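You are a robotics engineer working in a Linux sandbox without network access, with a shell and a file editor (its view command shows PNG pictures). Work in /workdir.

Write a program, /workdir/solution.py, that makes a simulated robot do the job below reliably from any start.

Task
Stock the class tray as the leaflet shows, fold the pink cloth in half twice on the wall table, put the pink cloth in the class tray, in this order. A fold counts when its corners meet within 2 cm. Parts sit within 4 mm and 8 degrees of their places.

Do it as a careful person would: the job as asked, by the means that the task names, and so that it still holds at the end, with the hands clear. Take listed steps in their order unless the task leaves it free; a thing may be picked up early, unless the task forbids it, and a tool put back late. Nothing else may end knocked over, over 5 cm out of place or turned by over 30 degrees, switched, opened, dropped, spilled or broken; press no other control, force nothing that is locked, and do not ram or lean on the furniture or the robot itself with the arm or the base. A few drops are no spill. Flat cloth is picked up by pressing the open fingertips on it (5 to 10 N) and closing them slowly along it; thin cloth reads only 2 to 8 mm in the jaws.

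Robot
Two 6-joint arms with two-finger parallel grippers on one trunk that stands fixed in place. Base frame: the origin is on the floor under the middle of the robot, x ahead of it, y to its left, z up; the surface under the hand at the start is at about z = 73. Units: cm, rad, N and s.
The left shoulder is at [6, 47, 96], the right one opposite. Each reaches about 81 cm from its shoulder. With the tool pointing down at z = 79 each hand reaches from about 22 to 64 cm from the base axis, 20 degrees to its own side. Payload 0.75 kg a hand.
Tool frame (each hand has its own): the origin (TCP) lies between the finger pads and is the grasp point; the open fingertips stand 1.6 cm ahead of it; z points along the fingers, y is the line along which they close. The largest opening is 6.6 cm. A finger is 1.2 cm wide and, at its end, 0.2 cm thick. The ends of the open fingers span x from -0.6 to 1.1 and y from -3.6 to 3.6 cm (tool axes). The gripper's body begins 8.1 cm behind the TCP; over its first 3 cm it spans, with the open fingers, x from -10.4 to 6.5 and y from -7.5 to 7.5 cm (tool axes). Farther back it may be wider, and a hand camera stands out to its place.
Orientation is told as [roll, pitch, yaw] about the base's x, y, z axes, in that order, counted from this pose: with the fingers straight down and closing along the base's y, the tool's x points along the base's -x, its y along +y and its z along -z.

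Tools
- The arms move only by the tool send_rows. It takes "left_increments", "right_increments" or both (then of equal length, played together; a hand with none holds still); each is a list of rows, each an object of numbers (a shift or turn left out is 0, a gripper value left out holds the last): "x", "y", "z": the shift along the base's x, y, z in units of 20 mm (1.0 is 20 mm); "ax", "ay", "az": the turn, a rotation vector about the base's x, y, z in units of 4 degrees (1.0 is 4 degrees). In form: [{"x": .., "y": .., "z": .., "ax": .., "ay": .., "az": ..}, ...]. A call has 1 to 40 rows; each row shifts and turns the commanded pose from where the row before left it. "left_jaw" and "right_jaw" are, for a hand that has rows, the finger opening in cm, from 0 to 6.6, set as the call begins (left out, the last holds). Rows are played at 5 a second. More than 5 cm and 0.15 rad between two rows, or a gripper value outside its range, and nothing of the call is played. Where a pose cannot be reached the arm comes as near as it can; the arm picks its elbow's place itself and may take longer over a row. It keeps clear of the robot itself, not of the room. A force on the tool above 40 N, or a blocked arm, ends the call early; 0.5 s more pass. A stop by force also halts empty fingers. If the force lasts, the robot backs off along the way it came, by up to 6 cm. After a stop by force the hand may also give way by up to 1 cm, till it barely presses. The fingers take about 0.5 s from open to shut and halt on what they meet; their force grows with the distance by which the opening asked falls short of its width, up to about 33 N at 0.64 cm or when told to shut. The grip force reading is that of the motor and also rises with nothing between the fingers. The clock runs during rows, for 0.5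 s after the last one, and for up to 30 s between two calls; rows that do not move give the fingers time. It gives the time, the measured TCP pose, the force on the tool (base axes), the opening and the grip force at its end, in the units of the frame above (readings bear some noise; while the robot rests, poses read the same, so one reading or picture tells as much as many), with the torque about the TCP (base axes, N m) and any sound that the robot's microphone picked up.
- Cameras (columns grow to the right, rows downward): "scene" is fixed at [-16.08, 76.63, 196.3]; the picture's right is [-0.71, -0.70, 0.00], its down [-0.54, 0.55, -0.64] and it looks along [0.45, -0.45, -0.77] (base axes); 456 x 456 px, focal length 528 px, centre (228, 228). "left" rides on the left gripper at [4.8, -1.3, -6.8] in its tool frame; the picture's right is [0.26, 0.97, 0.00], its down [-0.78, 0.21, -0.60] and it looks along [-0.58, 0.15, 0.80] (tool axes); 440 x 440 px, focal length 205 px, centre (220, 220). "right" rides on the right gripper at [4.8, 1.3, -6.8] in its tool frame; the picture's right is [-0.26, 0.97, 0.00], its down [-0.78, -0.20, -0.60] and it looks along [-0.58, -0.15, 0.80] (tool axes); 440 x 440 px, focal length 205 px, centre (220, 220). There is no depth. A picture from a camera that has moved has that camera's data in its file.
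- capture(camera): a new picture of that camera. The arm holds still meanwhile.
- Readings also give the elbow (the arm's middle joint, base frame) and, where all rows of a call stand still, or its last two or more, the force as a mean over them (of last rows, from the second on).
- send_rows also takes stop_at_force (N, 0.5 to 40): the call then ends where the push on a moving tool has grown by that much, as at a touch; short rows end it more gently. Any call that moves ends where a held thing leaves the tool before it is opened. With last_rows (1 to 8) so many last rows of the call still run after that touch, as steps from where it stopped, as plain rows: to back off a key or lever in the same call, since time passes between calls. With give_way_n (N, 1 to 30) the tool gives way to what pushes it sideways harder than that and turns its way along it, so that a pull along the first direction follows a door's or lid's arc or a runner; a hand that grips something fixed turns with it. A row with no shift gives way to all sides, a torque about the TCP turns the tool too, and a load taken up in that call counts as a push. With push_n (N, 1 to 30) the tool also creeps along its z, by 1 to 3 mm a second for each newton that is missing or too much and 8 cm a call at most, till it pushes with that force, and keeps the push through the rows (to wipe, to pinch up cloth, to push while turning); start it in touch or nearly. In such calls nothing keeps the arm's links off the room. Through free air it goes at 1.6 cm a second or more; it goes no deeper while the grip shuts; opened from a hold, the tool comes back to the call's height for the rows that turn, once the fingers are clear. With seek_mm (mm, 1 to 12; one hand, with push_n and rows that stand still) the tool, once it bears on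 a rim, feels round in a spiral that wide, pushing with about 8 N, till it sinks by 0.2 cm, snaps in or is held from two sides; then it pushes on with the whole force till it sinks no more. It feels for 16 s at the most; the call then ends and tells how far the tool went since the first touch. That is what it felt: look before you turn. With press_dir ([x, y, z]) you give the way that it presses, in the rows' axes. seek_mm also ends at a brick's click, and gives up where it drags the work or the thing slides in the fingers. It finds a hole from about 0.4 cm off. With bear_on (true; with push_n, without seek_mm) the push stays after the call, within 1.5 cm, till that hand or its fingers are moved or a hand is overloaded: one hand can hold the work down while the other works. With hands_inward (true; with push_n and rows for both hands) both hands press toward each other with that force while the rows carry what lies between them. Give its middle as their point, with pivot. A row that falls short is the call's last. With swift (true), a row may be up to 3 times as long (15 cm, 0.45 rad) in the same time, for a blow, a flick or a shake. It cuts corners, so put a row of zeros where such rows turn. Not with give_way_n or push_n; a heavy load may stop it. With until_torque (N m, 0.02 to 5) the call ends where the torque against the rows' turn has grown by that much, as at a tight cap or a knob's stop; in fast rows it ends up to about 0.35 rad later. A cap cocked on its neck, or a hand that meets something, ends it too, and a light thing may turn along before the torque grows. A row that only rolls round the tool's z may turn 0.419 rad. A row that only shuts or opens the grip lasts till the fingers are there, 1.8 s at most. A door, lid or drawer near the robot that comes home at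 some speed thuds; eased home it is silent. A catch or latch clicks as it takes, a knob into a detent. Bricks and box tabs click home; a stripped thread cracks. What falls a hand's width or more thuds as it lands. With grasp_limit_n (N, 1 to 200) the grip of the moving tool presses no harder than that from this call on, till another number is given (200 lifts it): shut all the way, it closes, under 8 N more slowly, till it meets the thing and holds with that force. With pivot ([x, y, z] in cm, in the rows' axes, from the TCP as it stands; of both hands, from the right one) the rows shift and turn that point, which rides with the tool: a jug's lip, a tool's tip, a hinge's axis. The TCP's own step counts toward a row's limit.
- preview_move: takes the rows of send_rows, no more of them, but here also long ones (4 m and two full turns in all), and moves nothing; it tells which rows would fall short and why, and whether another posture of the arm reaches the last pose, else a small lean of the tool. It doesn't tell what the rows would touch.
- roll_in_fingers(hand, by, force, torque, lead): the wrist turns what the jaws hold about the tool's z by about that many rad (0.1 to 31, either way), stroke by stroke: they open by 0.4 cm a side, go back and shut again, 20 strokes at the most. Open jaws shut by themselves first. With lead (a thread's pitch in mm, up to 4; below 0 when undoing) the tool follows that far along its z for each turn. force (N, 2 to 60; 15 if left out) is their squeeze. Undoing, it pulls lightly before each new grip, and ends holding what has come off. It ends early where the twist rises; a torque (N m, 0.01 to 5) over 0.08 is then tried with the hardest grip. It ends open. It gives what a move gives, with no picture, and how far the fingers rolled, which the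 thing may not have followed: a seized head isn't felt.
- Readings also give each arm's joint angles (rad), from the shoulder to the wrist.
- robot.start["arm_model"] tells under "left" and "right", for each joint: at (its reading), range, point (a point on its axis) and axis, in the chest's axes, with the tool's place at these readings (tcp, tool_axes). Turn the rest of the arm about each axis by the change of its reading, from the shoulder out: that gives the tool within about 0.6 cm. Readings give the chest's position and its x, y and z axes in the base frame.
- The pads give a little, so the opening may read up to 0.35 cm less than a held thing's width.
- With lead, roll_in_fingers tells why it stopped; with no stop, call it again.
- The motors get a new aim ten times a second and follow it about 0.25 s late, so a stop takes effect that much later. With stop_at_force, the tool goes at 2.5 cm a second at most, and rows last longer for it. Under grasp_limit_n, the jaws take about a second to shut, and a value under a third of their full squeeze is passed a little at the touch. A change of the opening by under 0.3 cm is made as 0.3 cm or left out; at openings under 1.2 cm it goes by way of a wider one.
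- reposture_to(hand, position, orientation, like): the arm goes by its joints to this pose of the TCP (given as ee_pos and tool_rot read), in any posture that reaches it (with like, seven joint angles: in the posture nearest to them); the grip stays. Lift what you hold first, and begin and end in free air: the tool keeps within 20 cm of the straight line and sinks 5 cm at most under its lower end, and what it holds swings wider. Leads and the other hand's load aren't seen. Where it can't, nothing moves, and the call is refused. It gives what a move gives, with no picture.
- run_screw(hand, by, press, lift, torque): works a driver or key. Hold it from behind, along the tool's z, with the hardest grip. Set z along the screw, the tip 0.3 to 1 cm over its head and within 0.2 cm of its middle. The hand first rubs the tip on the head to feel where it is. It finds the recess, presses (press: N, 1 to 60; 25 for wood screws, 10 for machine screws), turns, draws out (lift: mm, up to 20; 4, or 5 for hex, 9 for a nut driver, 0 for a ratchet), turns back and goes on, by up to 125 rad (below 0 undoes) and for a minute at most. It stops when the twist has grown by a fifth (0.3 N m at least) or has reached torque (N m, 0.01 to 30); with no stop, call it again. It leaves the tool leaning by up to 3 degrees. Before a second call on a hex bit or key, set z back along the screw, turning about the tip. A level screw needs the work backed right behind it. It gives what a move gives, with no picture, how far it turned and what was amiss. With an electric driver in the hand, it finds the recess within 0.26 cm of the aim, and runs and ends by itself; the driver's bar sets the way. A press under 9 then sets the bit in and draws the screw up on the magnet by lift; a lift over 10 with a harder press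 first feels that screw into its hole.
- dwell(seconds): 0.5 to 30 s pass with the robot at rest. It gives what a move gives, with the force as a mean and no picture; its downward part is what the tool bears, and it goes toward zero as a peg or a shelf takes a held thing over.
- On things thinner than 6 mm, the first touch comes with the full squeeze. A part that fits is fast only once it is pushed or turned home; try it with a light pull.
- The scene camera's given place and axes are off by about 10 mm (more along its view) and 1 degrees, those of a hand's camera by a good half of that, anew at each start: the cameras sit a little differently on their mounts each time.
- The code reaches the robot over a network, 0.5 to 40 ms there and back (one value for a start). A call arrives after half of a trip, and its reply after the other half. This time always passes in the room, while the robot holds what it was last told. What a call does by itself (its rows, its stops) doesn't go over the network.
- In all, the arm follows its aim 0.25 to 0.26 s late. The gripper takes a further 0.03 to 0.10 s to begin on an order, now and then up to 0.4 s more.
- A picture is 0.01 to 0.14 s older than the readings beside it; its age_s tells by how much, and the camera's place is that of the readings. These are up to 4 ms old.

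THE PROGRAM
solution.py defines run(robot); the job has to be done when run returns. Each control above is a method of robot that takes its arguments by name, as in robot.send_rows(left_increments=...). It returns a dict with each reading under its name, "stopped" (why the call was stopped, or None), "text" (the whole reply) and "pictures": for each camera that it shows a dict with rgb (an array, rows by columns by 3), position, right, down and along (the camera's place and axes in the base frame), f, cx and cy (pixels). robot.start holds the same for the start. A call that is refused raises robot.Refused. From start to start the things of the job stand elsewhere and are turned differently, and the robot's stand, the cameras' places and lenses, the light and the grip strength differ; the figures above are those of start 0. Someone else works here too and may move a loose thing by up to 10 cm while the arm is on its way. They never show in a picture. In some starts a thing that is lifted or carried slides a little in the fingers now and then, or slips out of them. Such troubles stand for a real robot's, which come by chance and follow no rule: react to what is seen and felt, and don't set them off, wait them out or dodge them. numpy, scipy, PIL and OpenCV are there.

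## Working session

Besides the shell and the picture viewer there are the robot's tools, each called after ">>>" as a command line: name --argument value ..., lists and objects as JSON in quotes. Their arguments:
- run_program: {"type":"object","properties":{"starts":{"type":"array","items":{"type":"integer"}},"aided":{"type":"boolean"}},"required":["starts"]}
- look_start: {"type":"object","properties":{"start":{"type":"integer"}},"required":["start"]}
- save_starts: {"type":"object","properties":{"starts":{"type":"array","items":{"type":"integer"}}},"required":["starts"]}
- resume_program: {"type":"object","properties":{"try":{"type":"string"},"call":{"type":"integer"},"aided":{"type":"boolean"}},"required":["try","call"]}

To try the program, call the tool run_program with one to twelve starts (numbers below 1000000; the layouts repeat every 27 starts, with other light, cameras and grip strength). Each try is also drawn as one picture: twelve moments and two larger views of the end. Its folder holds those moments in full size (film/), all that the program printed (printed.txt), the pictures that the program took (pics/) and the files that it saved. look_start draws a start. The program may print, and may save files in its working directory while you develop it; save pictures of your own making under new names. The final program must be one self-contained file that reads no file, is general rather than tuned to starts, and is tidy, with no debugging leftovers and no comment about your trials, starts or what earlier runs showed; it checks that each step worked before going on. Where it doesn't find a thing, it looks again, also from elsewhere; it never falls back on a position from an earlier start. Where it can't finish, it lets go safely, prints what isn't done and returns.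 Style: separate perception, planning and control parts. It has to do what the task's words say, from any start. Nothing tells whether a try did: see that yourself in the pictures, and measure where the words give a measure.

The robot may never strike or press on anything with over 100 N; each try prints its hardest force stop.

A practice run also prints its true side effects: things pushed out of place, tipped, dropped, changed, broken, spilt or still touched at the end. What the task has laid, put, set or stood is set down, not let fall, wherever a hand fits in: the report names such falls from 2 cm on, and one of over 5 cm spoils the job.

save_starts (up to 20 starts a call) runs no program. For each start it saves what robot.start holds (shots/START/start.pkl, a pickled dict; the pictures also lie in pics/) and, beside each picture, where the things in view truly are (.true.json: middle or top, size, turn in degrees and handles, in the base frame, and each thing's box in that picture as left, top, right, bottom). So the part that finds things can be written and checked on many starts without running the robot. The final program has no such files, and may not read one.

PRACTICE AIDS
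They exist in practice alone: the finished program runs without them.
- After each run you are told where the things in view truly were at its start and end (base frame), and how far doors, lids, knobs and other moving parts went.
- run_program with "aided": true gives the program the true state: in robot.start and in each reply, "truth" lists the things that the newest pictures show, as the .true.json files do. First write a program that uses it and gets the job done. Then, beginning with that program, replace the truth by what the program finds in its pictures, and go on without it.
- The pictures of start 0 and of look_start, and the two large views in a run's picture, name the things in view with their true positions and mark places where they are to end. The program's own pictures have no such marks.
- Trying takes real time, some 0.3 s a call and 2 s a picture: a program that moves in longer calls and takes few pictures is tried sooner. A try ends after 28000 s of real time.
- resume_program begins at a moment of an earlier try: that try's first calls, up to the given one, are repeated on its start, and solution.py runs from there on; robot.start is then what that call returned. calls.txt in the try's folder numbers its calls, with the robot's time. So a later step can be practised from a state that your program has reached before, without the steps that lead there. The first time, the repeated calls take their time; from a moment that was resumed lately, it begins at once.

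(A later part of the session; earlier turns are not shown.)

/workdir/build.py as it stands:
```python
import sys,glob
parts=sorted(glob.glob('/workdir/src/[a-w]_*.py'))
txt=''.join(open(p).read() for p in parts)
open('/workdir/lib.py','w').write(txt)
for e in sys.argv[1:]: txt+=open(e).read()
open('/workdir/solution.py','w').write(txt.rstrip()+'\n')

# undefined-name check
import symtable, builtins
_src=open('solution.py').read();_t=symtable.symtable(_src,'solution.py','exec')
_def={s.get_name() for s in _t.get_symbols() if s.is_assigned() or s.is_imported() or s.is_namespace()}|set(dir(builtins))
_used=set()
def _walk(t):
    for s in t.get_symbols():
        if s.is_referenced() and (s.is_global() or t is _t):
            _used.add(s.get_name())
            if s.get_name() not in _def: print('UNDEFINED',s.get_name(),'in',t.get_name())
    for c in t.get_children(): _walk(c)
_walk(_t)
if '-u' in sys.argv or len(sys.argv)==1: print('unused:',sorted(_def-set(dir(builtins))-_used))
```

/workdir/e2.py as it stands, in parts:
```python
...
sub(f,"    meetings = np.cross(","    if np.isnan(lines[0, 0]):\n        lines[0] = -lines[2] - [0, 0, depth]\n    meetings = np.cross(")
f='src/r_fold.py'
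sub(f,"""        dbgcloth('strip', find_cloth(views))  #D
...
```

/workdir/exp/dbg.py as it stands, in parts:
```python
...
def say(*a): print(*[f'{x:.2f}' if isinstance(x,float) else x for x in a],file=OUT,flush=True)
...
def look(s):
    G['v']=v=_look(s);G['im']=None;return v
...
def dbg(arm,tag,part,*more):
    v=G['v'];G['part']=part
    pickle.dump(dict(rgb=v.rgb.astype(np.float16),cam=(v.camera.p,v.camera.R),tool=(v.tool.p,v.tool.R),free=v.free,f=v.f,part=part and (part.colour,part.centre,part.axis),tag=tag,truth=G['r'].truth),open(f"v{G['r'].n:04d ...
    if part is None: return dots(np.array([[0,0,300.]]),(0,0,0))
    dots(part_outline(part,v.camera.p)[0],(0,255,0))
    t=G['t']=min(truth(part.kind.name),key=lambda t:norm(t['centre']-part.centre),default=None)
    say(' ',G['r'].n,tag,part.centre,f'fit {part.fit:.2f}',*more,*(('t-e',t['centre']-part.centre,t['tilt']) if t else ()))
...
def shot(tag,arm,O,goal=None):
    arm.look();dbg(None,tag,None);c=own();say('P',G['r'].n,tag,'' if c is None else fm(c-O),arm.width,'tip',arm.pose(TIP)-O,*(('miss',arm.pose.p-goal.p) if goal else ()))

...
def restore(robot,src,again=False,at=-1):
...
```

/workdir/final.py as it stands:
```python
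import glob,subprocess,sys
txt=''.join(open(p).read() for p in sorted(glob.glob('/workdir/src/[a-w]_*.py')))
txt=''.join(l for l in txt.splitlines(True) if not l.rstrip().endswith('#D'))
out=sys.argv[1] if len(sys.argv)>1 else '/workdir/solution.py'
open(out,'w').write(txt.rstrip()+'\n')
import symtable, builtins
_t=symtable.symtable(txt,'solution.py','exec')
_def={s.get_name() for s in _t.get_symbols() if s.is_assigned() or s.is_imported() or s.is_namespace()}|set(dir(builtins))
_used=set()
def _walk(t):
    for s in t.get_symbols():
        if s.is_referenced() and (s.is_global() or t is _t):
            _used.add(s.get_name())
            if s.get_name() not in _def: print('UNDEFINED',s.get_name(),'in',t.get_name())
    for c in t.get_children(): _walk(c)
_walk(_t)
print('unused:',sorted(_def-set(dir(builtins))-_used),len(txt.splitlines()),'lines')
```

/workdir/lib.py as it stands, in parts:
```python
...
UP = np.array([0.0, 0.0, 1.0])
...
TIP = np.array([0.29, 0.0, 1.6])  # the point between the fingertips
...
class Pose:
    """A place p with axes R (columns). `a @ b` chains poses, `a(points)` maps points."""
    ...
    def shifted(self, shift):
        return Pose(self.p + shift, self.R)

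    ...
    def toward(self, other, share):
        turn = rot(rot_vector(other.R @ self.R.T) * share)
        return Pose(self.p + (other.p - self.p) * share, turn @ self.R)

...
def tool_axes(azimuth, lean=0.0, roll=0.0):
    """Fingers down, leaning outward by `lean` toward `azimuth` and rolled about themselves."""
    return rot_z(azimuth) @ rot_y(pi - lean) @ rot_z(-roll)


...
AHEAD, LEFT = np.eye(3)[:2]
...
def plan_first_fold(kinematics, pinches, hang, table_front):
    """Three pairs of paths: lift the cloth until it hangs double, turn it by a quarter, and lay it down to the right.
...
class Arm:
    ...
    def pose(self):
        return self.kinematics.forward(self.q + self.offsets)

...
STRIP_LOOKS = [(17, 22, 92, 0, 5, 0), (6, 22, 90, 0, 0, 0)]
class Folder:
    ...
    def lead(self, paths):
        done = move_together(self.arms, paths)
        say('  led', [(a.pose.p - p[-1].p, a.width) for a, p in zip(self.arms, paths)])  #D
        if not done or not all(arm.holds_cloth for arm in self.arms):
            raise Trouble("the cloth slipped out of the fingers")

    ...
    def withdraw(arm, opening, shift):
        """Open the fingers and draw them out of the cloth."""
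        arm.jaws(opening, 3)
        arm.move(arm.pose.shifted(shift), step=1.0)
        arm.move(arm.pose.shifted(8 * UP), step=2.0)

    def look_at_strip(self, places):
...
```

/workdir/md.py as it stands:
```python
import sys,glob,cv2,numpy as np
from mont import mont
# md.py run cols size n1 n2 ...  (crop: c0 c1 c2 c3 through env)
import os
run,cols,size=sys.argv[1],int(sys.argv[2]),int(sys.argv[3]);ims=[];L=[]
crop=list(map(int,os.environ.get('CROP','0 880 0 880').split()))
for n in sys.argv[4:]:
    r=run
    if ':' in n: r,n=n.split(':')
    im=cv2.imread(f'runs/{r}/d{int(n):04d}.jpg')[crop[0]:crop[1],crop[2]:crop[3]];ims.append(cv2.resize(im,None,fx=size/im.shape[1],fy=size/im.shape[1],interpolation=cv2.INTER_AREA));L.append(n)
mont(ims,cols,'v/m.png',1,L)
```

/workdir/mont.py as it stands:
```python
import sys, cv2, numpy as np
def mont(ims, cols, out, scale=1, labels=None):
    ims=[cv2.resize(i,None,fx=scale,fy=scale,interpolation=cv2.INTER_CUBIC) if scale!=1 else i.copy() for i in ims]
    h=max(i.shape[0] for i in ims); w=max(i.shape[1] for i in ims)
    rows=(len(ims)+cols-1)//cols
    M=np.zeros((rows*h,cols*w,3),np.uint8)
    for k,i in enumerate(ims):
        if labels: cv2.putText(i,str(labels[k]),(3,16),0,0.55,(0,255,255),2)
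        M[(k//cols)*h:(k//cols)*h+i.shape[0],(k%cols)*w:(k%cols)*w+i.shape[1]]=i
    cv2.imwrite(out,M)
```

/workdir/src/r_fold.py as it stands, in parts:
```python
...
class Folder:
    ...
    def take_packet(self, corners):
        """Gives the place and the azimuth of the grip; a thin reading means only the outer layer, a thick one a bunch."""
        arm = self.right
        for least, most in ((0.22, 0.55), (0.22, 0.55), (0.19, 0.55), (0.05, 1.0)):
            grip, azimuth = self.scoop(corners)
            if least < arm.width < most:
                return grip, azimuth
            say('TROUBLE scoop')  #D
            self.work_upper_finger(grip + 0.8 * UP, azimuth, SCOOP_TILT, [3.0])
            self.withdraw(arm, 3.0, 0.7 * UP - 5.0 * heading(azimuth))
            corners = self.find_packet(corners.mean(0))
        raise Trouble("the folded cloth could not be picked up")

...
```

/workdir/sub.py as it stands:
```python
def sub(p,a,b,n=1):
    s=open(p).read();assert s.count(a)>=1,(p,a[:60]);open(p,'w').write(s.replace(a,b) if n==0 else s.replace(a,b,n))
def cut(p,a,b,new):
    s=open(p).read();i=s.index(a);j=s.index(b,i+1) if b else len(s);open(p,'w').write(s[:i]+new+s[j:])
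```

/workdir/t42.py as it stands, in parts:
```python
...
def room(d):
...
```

```bash
cd /workdir && cut -c1-160 runs/090_start1023/out.txt | sed 's/array//g' | tail -36; ls runs/090_start1023 | grep '^d0' | tr '\n' ' '
```

```text
  cloth [ 38.23 -10.48  65.48 -11.78  67.1   21.28  39.87  23.46] 39.9 23.9 73.1 | 38.5 -9.9 73.1 | 66.1 -10.8 73.1 | 67.6 21.9 73.1 spread 43.5
  pressed [(([0.03, 0.06, 0.14]), 7.9), (([ 0.01, -0.21, -0.34]), 9.3)] (([-7.17,  0.6 ,  0.  ]), ([-5.53, -0.6 , -0.  ]))
  slid [(([-6.79,  0.69,  0.12]), 7.0), (([-5.38, -0.58, -0.28]), 7.6)]
  cloth [ 32.96 -10.91  60.04 -10.77  60.25  22.21  32.87  22.81] 32.9 23.0 73.1 | 33.1 -10.3 73.2 | 60.6 -9.8 73.1 | 60.5 22.7 73.1 spread 42.9
  562 aim [ nan  nan  nan  nan 0.3  0.07 0.03 0.23] T 32.9 23.0 73.1 | 33.1 -10.3 73.2 | 60.6 -9.8 73.1 | 60.5 22.7 73.1 spread 42.9
  565 aim [ 0.01  0.01 -0.07  0.04 -0.6  -0.35  0.62 -0.23] T 32.9 23.0 73.1 | 33.1 -10.3 73.2 | 60.6 -9.8 73.1 | 60.5 22.7 73.1 spread 42.9
  tilt [-0.91, -1.44]
  tilt [-0.22, -0.32]
  tilt [-0.22, -0.09]
  grab [(([-0.04,  0.34,  0.12]), 0.19, 0), (([-0.01,  0.06, -0.38]), 0.19, 0)]
P pinch 3.20 [ 1.5 -1.5  1.1 -1.8]
P tent [0.17, 0.19] [0.13 0.1 ]
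  led [(([-0.08,  0.  , -0.11]), 0.17), (([-0.3 ,  0.17, -0.06]), 0.19)]
P 582 f0 -0.0 1.7 -11.8 | -0.8 -31.8 -12.2 | -0.0 -31.7 -12.1 | 1.1 1.0 -12.7 spread 33.5 0.17 tip [0. 0. 0.]
  led [(([-0.43, -0.28, -0.13]), 0.19), (([ 0.25, -0.22, -0.36]), 0.19)]
P 584 f1 0.2 2.0 -11.7 | -14.8 -27.9 -12.3 | -14.3 -28.2 -12.2 | 1.3 0.9 -12.5 spread 33.5 0.19 tip [0. 0. 0.]
  led [(([ 0.11,  0.33, -0.18]), 0.19), (([ 0.66, -0.64, -0.13]), 0.17)]
P 586 f1 0.6 1.2 -12.5 | -32.1 -5.2 -11.4 | -31.1 -7.6 -11.8 | 0.5 0.7 -12.6 spread 33.3 0.19 tip [0. 0. 0.]
  led [(([0.01, 0.11, 0.05]), 0.19), (([ 0.26, -0.02,  0.06]), 0.19)]
P 588 f1 0.6 1.1 -12.5 | -32.8 1.0 -11.3 | -32.1 -1.8 -11.8 | 0.5 0.7 -12.5 spread 33.4 0.19 tip [0. 0. 0.]
  led [(([ 0.12, -0.06, -0.12]), 0.17), (([0.13, 0.36, 0.21]), 0.19)]
P 590 f2 0.5 3.2 -11.6 | -32.9 1.2 -11.1 | -32.3 -1.2 -11.4 | 0.1 3.0 -11.6 spread 33.5 0.17 tip [0. 0. 0.]
  led [(([ 0.01, -0.18,  0.05]), 0.17), (([0.08, 0.14, 0.22]), 0.17)]
P 593 f2 0.6 4.5 -11.4 | -32.8 1.6 -11.5 | -32.4 1.1 -11.5 | 0.3 4.0 -11.4 spread 33.5 0.17 tip [0. 0. 0.]
  led [(([-0.16,  0.16,  0.06]), 0.17), (([-0.06,  0.19,  0.31]), 0.17)]
P 596 f2 0.5 5.6 -10.3 | -32.9 3.6 -10.5 | -32.5 2.8 -10.5 | 0.2 5.1 -10.3 spread 33.5 0.17 tip [0. 0. 0.]
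  led [(([-0.13, -0.28, -0.15]), 0.17), (([-0.07,  0.  ,  0.07]), 0.17)]
P 599 f2 0.4 8.9 -7.4 | -33.0 6.9 -7.7 | -32.5 6.2 -7.8 | 0.1 8.4 -7.4 spread 33.5 0.17 tip [0. 0. 0.]
  led [(([-0.2 , -0.03, -0.35]), 0.17), (([-0.14,  0.16,  0.06]), 0.17)]
P 602 f2 0.3 11.3 -4.4 | -33.0 9.3 -4.8 | -32.6 8.5 -4.9 | -0.0 10.8 -4.4 spread 33.4 0.17 tip [0. 0. 0.]
  led [(([-0.14,  0.12,  0.15]), 0.17), (([ 0.01, -0.01,  0.1 ]), 0.17)]
P 605 f2 0.6 12.2 -2.2 | -32.9 10.5 -2.5 | -32.4 9.8 -2.7 | 0.3 11.7 -2.2 spread 33.5 0.17 tip [0. 0. 0.]
  led [(([ 0.17, -0.35,  0.72]), 0.19), (([ 0.28, -0.12, -0.41]), 0.19)]
P 608 f2 0.8 12.3 -2.1 | -32.7 11.2 -2.1 | -32.3 10.5 -2.4 | 0.7 11.6 -2.1 spread 33.5 0.19 tip [0. 0. 0.]
end 609 766.60 132.74 1.89
d0562.jpg d0565.jpg d0577.jpg d0582.jpg d0584.jpg d0586.jpg d0588.jpg d0590.jpg d0591.jpg d0593.jpg d0594.jpg d0596.jpg d0597.jpg d0599.jpg d0600.jpg d0602.jpg d0603.jpg d0605.jpg d0606.jpg d0608.jpg d0609.jpg 
```

```bash
cd /workdir && grep -E "^P [0-9]+ f1" runs/089_start10{10,22,24}/out.txt -h | cut -c1-120; python md.py x 4 440 090_start1023:577 090_start1023:582 090_start1023:584 090_start1023:586 090_start1023:591 090_start1023:600 090_start1023:606 090_start1023:609 089_start1022:626 089_start1022:628 089_start1010:593 089_start1010:595
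```

```text
P 593 f1 0.6 16.6 -12.0 | -0.4 -16.9 -12.7 | 0.3 -16.9 -12.6 | 1.5 15.8 -12.6 spread 33.5 0.16 tip [ 0.26 15.64 -0.02]
P 595 f1 17.6 0.8 -11.5 | -16.1 0.0 -12.1 | -15.9 -1.7 -12.6 | 17.2 0.5 -12.0 spread 33.7 0.14 tip [15.35  1.15 -0.01]
P 597 f1 17.1 11.9 -0.8 | -16.4 11.6 -0.7 | -16.2 11.3 -0.9 | 16.7 12.0 -0.8 spread 33.5 0.14 tip [15.47  0.67  0.44]
P 626 f1 0.3 16.3 -12.9 | 0.2 -17.1 -12.4 | 0.7 -16.9 -12.1 | 0.6 16.0 -12.9 spread 33.4 0.21 tip [ 0.16 15.6  -0.2 ]
P 628 f1 16.9 1.3 -11.8 | -16.7 0.8 -11.7 | -16.6 -1.1 -12.1 | 16.4 1.3 -12.5 spread 33.6 0.23 tip [15.59  0.81 -0.14]
P 630 f1 17.3 10.6 -1.5 | -16.4 11.5 -1.4 | -16.4 10.7 -1.6 | 16.6 10.7 -1.5 spread 33.7 0.23 tip [15.5   0.72 -0.18]
P 617 f1 0.9 16.5 -12.5 | -0.2 -16.9 -12.5 | 0.4 -16.7 -12.4 | 1.1 16.3 -12.7 spread 33.4 0.22 tip [ 0.03 15.65 -0.  ]
P 619 f1 17.5 1.6 -11.5 | -16.0 0.7 -11.8 | -15.9 -1.4 -12.1 | 16.9 1.2 -12.5 spread 33.5 0.22 tip [15.52  1.09 -0.03]
P 621 f1 17.4 10.8 -1.4 | -16.2 11.2 -1.6 | -16.2 10.7 -2.0 | 16.9 11.1 -1.4 spread 33.6 0.22 tip [15.57  0.88  0.32]
```

View /workdir/v/m.png

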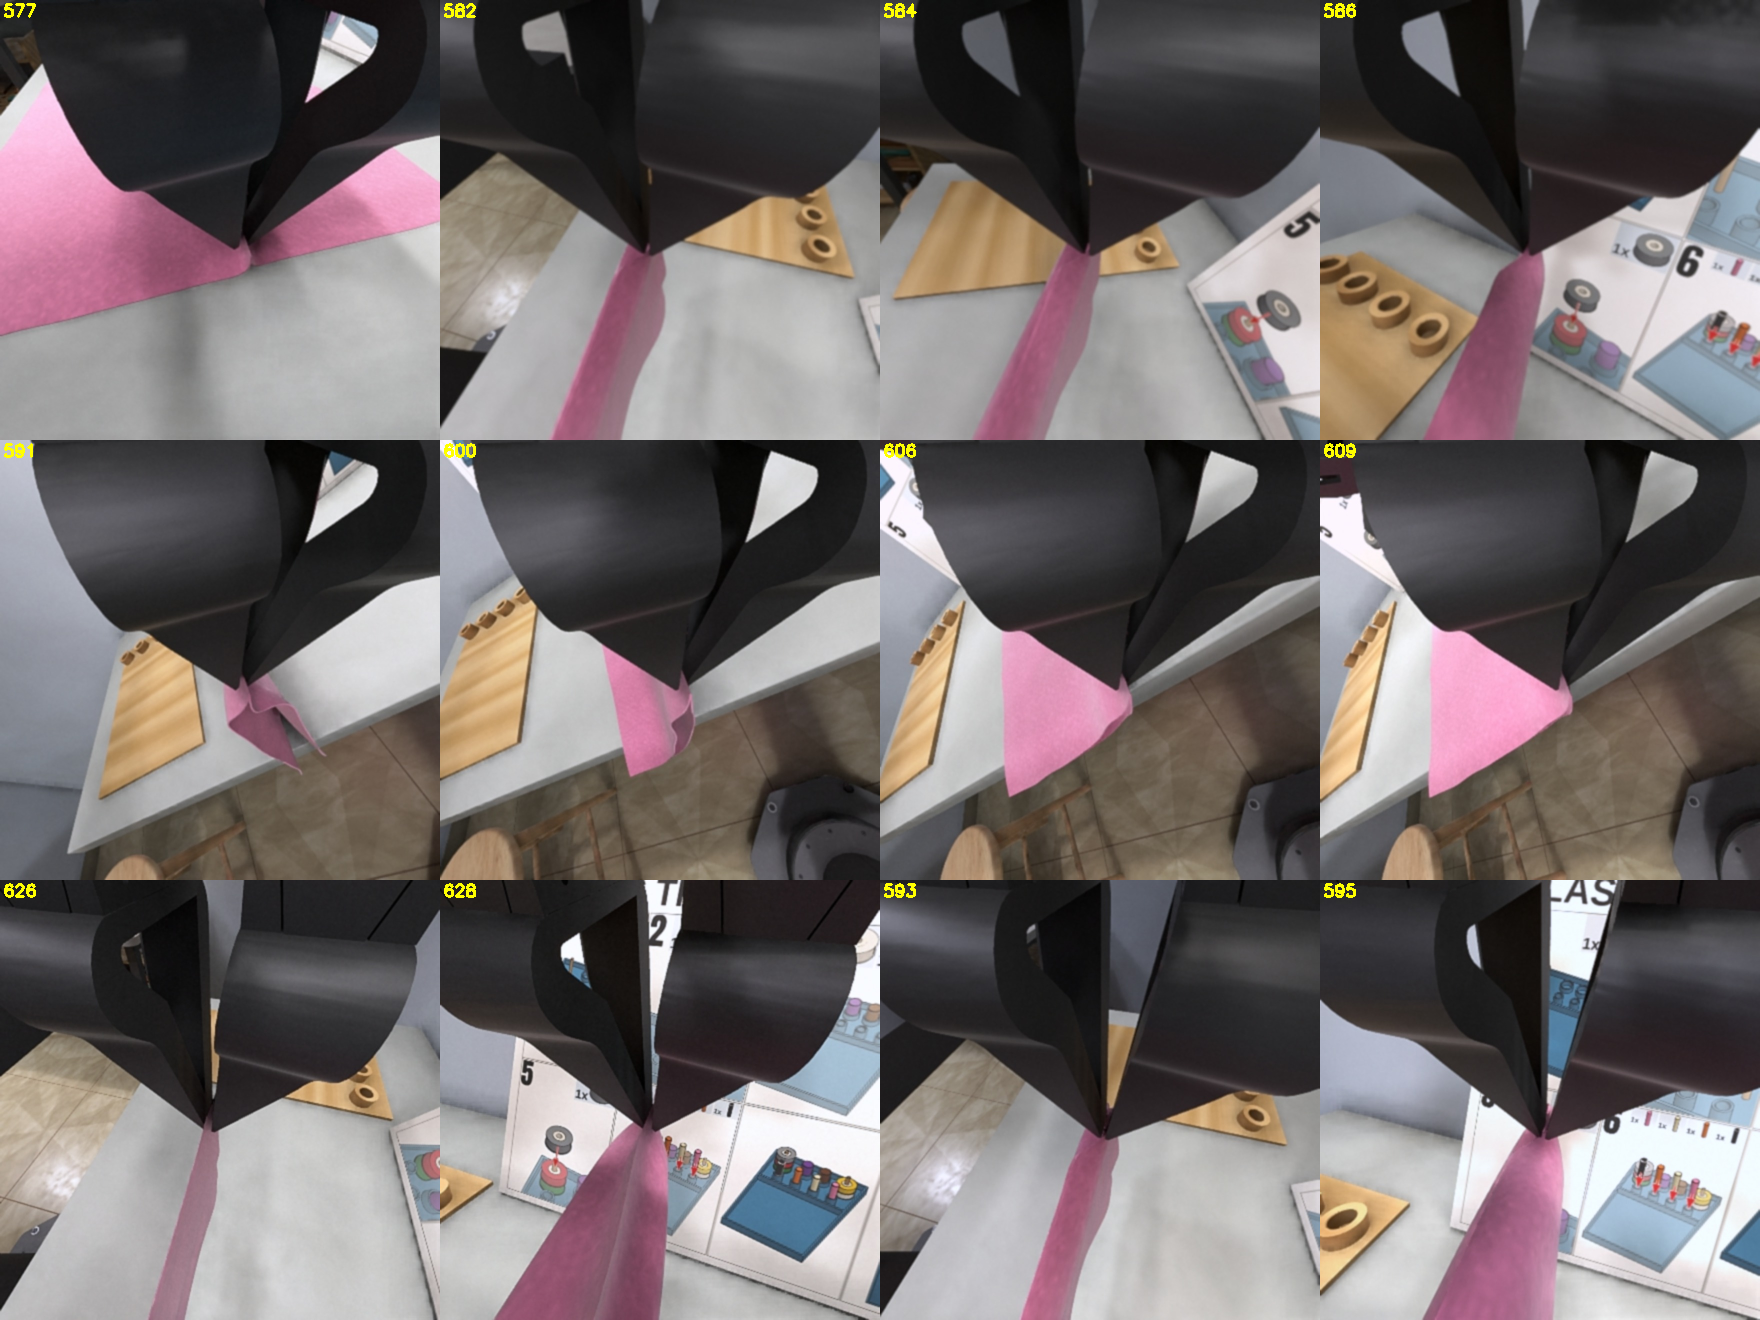

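```bash
cd /workdir && echo 0 > /tmp/cnt && cat > exp/s4.py <<'E'
def go(robot):
    st,folder=restore(robot,'089',again=True,at=0);G['limit']=1100
    k=int(open('/tmp/cnt').read());open('/tmp/cnt','w').write(str(k+1))
    L,R=folder.arms
    span=norm(L.pose(TIP)-R.pose(TIP))/2
    pin=[Pose(np.array([46.7,6.5+s*15.3,73.1])-tool_axes(pi/2)@TIP,tool_axes(pi/2)) for s in (1,-1)]
    paths=[list(p) for p in plan_first_fold(folder.kinematics,pin,folder.hang,folder.room.low[0])[2]]
    say('variant',k,'off',[p[0](TIP)-a.pose(TIP) for p,a in zip(paths,folder.arms)])
    n=len(paths[0])
    if k==1: paths[0]=[p.shifted(0.9*UP*(i/(n-1))**3) for i,p in enumerate(paths[0])]
    if k==2: paths=[[q for a,b in zip(p,p[1:]) for q in (a.toward(b,.5),b)] for p in paths]
    if k==3: paths[0]=[p.shifted(-0.8*AHEAD) for i,p in enumerate(paths[0])]
    folder.lead(paths)
    shot('f2',L,L.pose(TIP));R.look();dbg(None,'',None)
    folder.withdraw(L,2.5,-3*L.pose.R[:,2])
    folder.look_at_strip(STRIP_LOOKS)
    print(open('out.txt').read()[-900:])
E
python build.py exp/dbg.py exp/s4.py; sed -n 584,589p runs/089_start1023/calls.txt
```

```text
584 750.4 s capture
585 757.6 s send_rows
586 757.6 s capture
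587 763.2 s send_rows
588 763.2 s capture
589 764.3 s send_rows
```

>>> resume_program --try "089_start1023" --call 586 --aided true

```text
start 1023: the program ran to its end; ended at 773 s after 11 calls; force stops 0; side effects: class cloth is still touched; picture: runs/091_start1023/film.png
truly, at the start (base frame, cm): class tray middle [59.7, -28.8, 76.4], turned -95.0 degrees; ribbon spool middle [47.3, 52.9, 73.9], turned -26.0 degrees; ribbon spool middle [39.4, 45.4, 74.5], turned 57.0 degrees; ribbon spool middle [69.4, 40.0, 74.2], turned 102.0 degrees; ribbon spool middle [55.0, 37.4, 74.5], turned 150.0 degrees; ribbon spool middle [40.5, 32.7, 74.5], turned -29.0 degrees; stamen tube middle [62.1, 44.9, 77.0], turned -171.0 degrees; stamen tube middle [67.3, 51.2, 76.4], turned 8.0 degrees; stamen tube middle [38.8, 38.6, 77.0], turned 28.0 degrees; stamen tube middle [63.2, 25.6, 76.4], turned -12.0 degrees; tint pot middle [49.4, 26.6, 74.3], turned 2.0 degrees; tint pot middle [73.3, 50.7, 75.1], turned -178.0 degrees; pink cloth middle [50.7, 6.5, 73.1], its own corners [[36.8, 23.0, 73.1], [36.7, -10.2, 73.1], [64.4, -9.6, 73.1], [64.6, 22.5, 73.1]], 98% lying open; wall table top [56.1, 5.0, 73.0], turned -90.0 degrees; class tray top [54.0, -28.3, 73.5], turned -95.0 degrees; parts board middle [52.2, 39.5, 74.1], turned -90.0 degrees
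truly, at the end (base frame, cm): class tray middle [59.6, -28.8, 76.4], turned -95.0 degrees; ribbon spool middle [73.7, -22.3, 74.7], turned -86.0 degrees; ribbon spool middle [72.3, -37.8, 74.7], turned -13.0 degrees; ribbon spool middle [73.8, -22.2, 76.5], turned 123.0 degrees; ribbon spool middle [72.3, -37.8, 76.5], turned 30.0 degrees; ribbon spool middle [73.8, -22.2, 78.3], turned -48.0 degrees; stamen tube middle [68.4, -22.6, 77.2], turned 119.0 degrees; stamen tube middle [68.0, -27.2, 77.2], turned -52.0 degrees; stamen tube middle [67.6, -31.9, 77.2], turned 8.0 degrees; stamen tube middle [67.2, -36.4, 77.2], turned -53.0 degrees; tint pot middle [73.8, -27.8, 75.9], turned 139.0 degrees; tint pot middle [73.3, -32.3, 75.9], turned 137.0 degrees; pink cloth middle [47.1, 8.0, 73.1], its own corners [[64.0, 14.3, 73.1], [30.4, 15.1, 73.1], [31.1, 14.7, 72.9], [63.9, 13.3, 73.1]], 50% lying open; wall table top [56.1, 5.0, 73.0], turned -90.0 degrees; class tray top [53.9, -28.3, 73.5], turned -95.0 degrees; parts board middle [52.2, 39.5, 74.1], turned -90.0 degrees
variant 0 off [array([-0.16, -0.15, -1.49]), array([-0.57,  0.56, -1.13])]
  led [(array([ 0.02, -0.66,  1.51]), 0.21), (array([ 0.36,  0.1 , -0.6 ]), 0.19)]
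P 2 f2 1.8 11.4 -2.9 | -31.8 11.8 -2.8 | -31.3 11.2 -2.9 | 1.6 10.2 -2.9 spread 33.6 0.21 tip [0. 0. 0.]
  11 strip [29.44  0.25 63.58 -0.65 64.09 13.59 30.25 14.99] T 64.0 14.3 73.1 | 30.4 15.1 73.1 | 31.1 14.7 72.9 | 63.9 13.3 73.1 spread 33.6
```

```bash
cd /workdir && cat > t70.py <<'E'
import sys,glob,re,numpy as np
np.set_printoptions(precision=2,suppress=True,linewidth=190,sign=' ',floatmode='fixed')
def C(l): return np.array([list(map(float,x.split()[-3:] if i<3 else x.split()[:3])) for i,x in enumerate(l.split('|'))])
V=lambda l,k=0:np.array(l.split('[')[k+1].split(']')[0].split(),float)
R=[]
for f in sorted(sum([glob.glob(f'runs/{r}_start*/out.txt') for r in sys.argv[1:]],[])):
    L=open(f).read().split('\n');P=[l for l in L if re.match(r'P \d+ f1',l) and '|' in l];S=[l for l in L if ' strip [' in l and '|' in l]
    T=[l for l in L if l.startswith('P tent')]
    if len(P)<3 or not S: continue
    c0,c1,c2=map(C,P[:3]);t0,t1=V(P[0]),V(P[1]);s=C(S[0])
    tent=V(T[-1],1)
    R.append([int(f[5:8]),int(f.split('start')[1].split('/')[0]),c0[[0,3],1].mean()-t0[1],-c0[[1,2],1].mean()-t0[1],c0[0,2]-c0[3,2],c1[0,2]-c1[3,2],tent[0],s[0,1]-s[3,1],s[0,0]-s[3,0],tent[1],s[1,1]-s[2,1],s[0,1]])
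R=np.array(R);R=R[np.argsort(R[:,7])]
print('run no  insetL insetR dz0 dz1 tentL | misY misX | tentR misR farY')
for r in R[list(range(4))+list(range(-12,0))]: print(int(r[0]),int(r[1]),r[2:])
print(len(R),'mean',R[:,2:].mean(0),'\nsd',R[:,2:].std(0));print(np.corrcoef(R[:,2:].T)[5])
E
python t70.py 083 084 085 086 087 088 089
```

```text
run no  insetL insetR dz0 dz1 tentL | misY misX | tentR misR farY
87 123 [ 1.44  0.59  0.10  0.80 -0.60 -0.70  0.60 -0.47  0.50 14.00]
86 423 [ 1.56  0.51  0.10  0.70  0.64 -0.60  0.90  0.65  0.90 13.20]
88 451 [ 0.81  1.21  0.20  0.80 -0.26 -0.60  0.30 -0.95  0.40 12.70]
85 379 [ 0.69  1.19  0.10  0.70  0.81 -0.60  0.50  0.54  0.20 12.50]
85 386 [ 0.85  1.10  1.70  0.10  0.25  0.10  0.40 -0.39  0.50 15.80]
89 1012 [ 0.97  0.72  0.10  0.40  0.65  0.20  0.00 -0.55  0.50 14.20]
84 372 [ 1.24  0.74  0.20  0.20 -1.01  0.20  0.50 -0.25  0.30 14.70]
83 340 [ 1.42  0.57  0.00  1.10  0.36  0.20  0.80 -0.33  0.30 15.70]
88 454 [-0.01  1.34  0.00  0.90  2.35  0.30  1.50 -0.89  1.10 16.30]
85 388 [ 0.62  1.32  0.30  0.50  0.58  0.30  0.90 -1.57  1.80 13.40]
87 120 [ 0.94  0.74 -0.30  1.00  1.43  0.50  0.30  0.86  0.20 14.60]
84 361 [ 0.70  1.25  0.60  0.40  0.06  0.60  0.00 -0.47  0.50 13.60]
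83 329 [ 0.68  1.33  0.10  0.60  1.52  0.70  0.20 -0.50  0.30 15.60]
83 349 [  0.56   1.16   0.40   0.00   1.02   0.80   0.10   0.18   1.70  15.20]
84 376 [ 0.91  1.11  0.70  0.40  0.67  1.70 -0.20  0.16  1.00 13.90]
89 1023 [ 1.34  0.59  0.70  0.20  0.22  1.80 -0.10  0.21  0.20 16.20]
83 mean [ 0.92  0.96  0.21  0.65  0.42 -0.19  0.54 -0.00  0.49 13.83] 
sd [ 0.37  0.38  0.34  0.28  0.65  0.43  0.31  0.65  0.30  1.01]
[-0.05  0.05  0.27 -0.36  0.16  1.00 -0.40 -0.13  0.23  0.51]
```

```bash
cd /workdir && python - <<'E'
from sub import *
sub('src/r_fold.py','((0.22, 0.55), (0.22, 0.55), (0.19, 0.55), (0.05, 1.0))','3 * [(0.215, 0.55)] + [(0.15, 0.55), (0.05, 1.0)]')
E
python final.py && wc solution.py && grep -c '#D' solution.py; cp solution.py final_092.py
cat > chk.py <<'E'
"""judge a pasted end state: python chk.py RUN"""
import sys,glob,os
print(sorted(set(os.path.basename(f) for f in glob.glob(f'runs/{sys.argv[1]}_start*/*') if not os.path.basename(f)[1:3].isdigit() and not os.path.basename(f).startswith('state')))[:20])
E
python chk.py 089
```

```text
unused: ['run'] 2461 lines
  2461  14377 119609 solution.py
0
['calls.txt', 'film', 'film.png', 'out.txt', 'pics', 'printed.txt', 'solution.py']
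```

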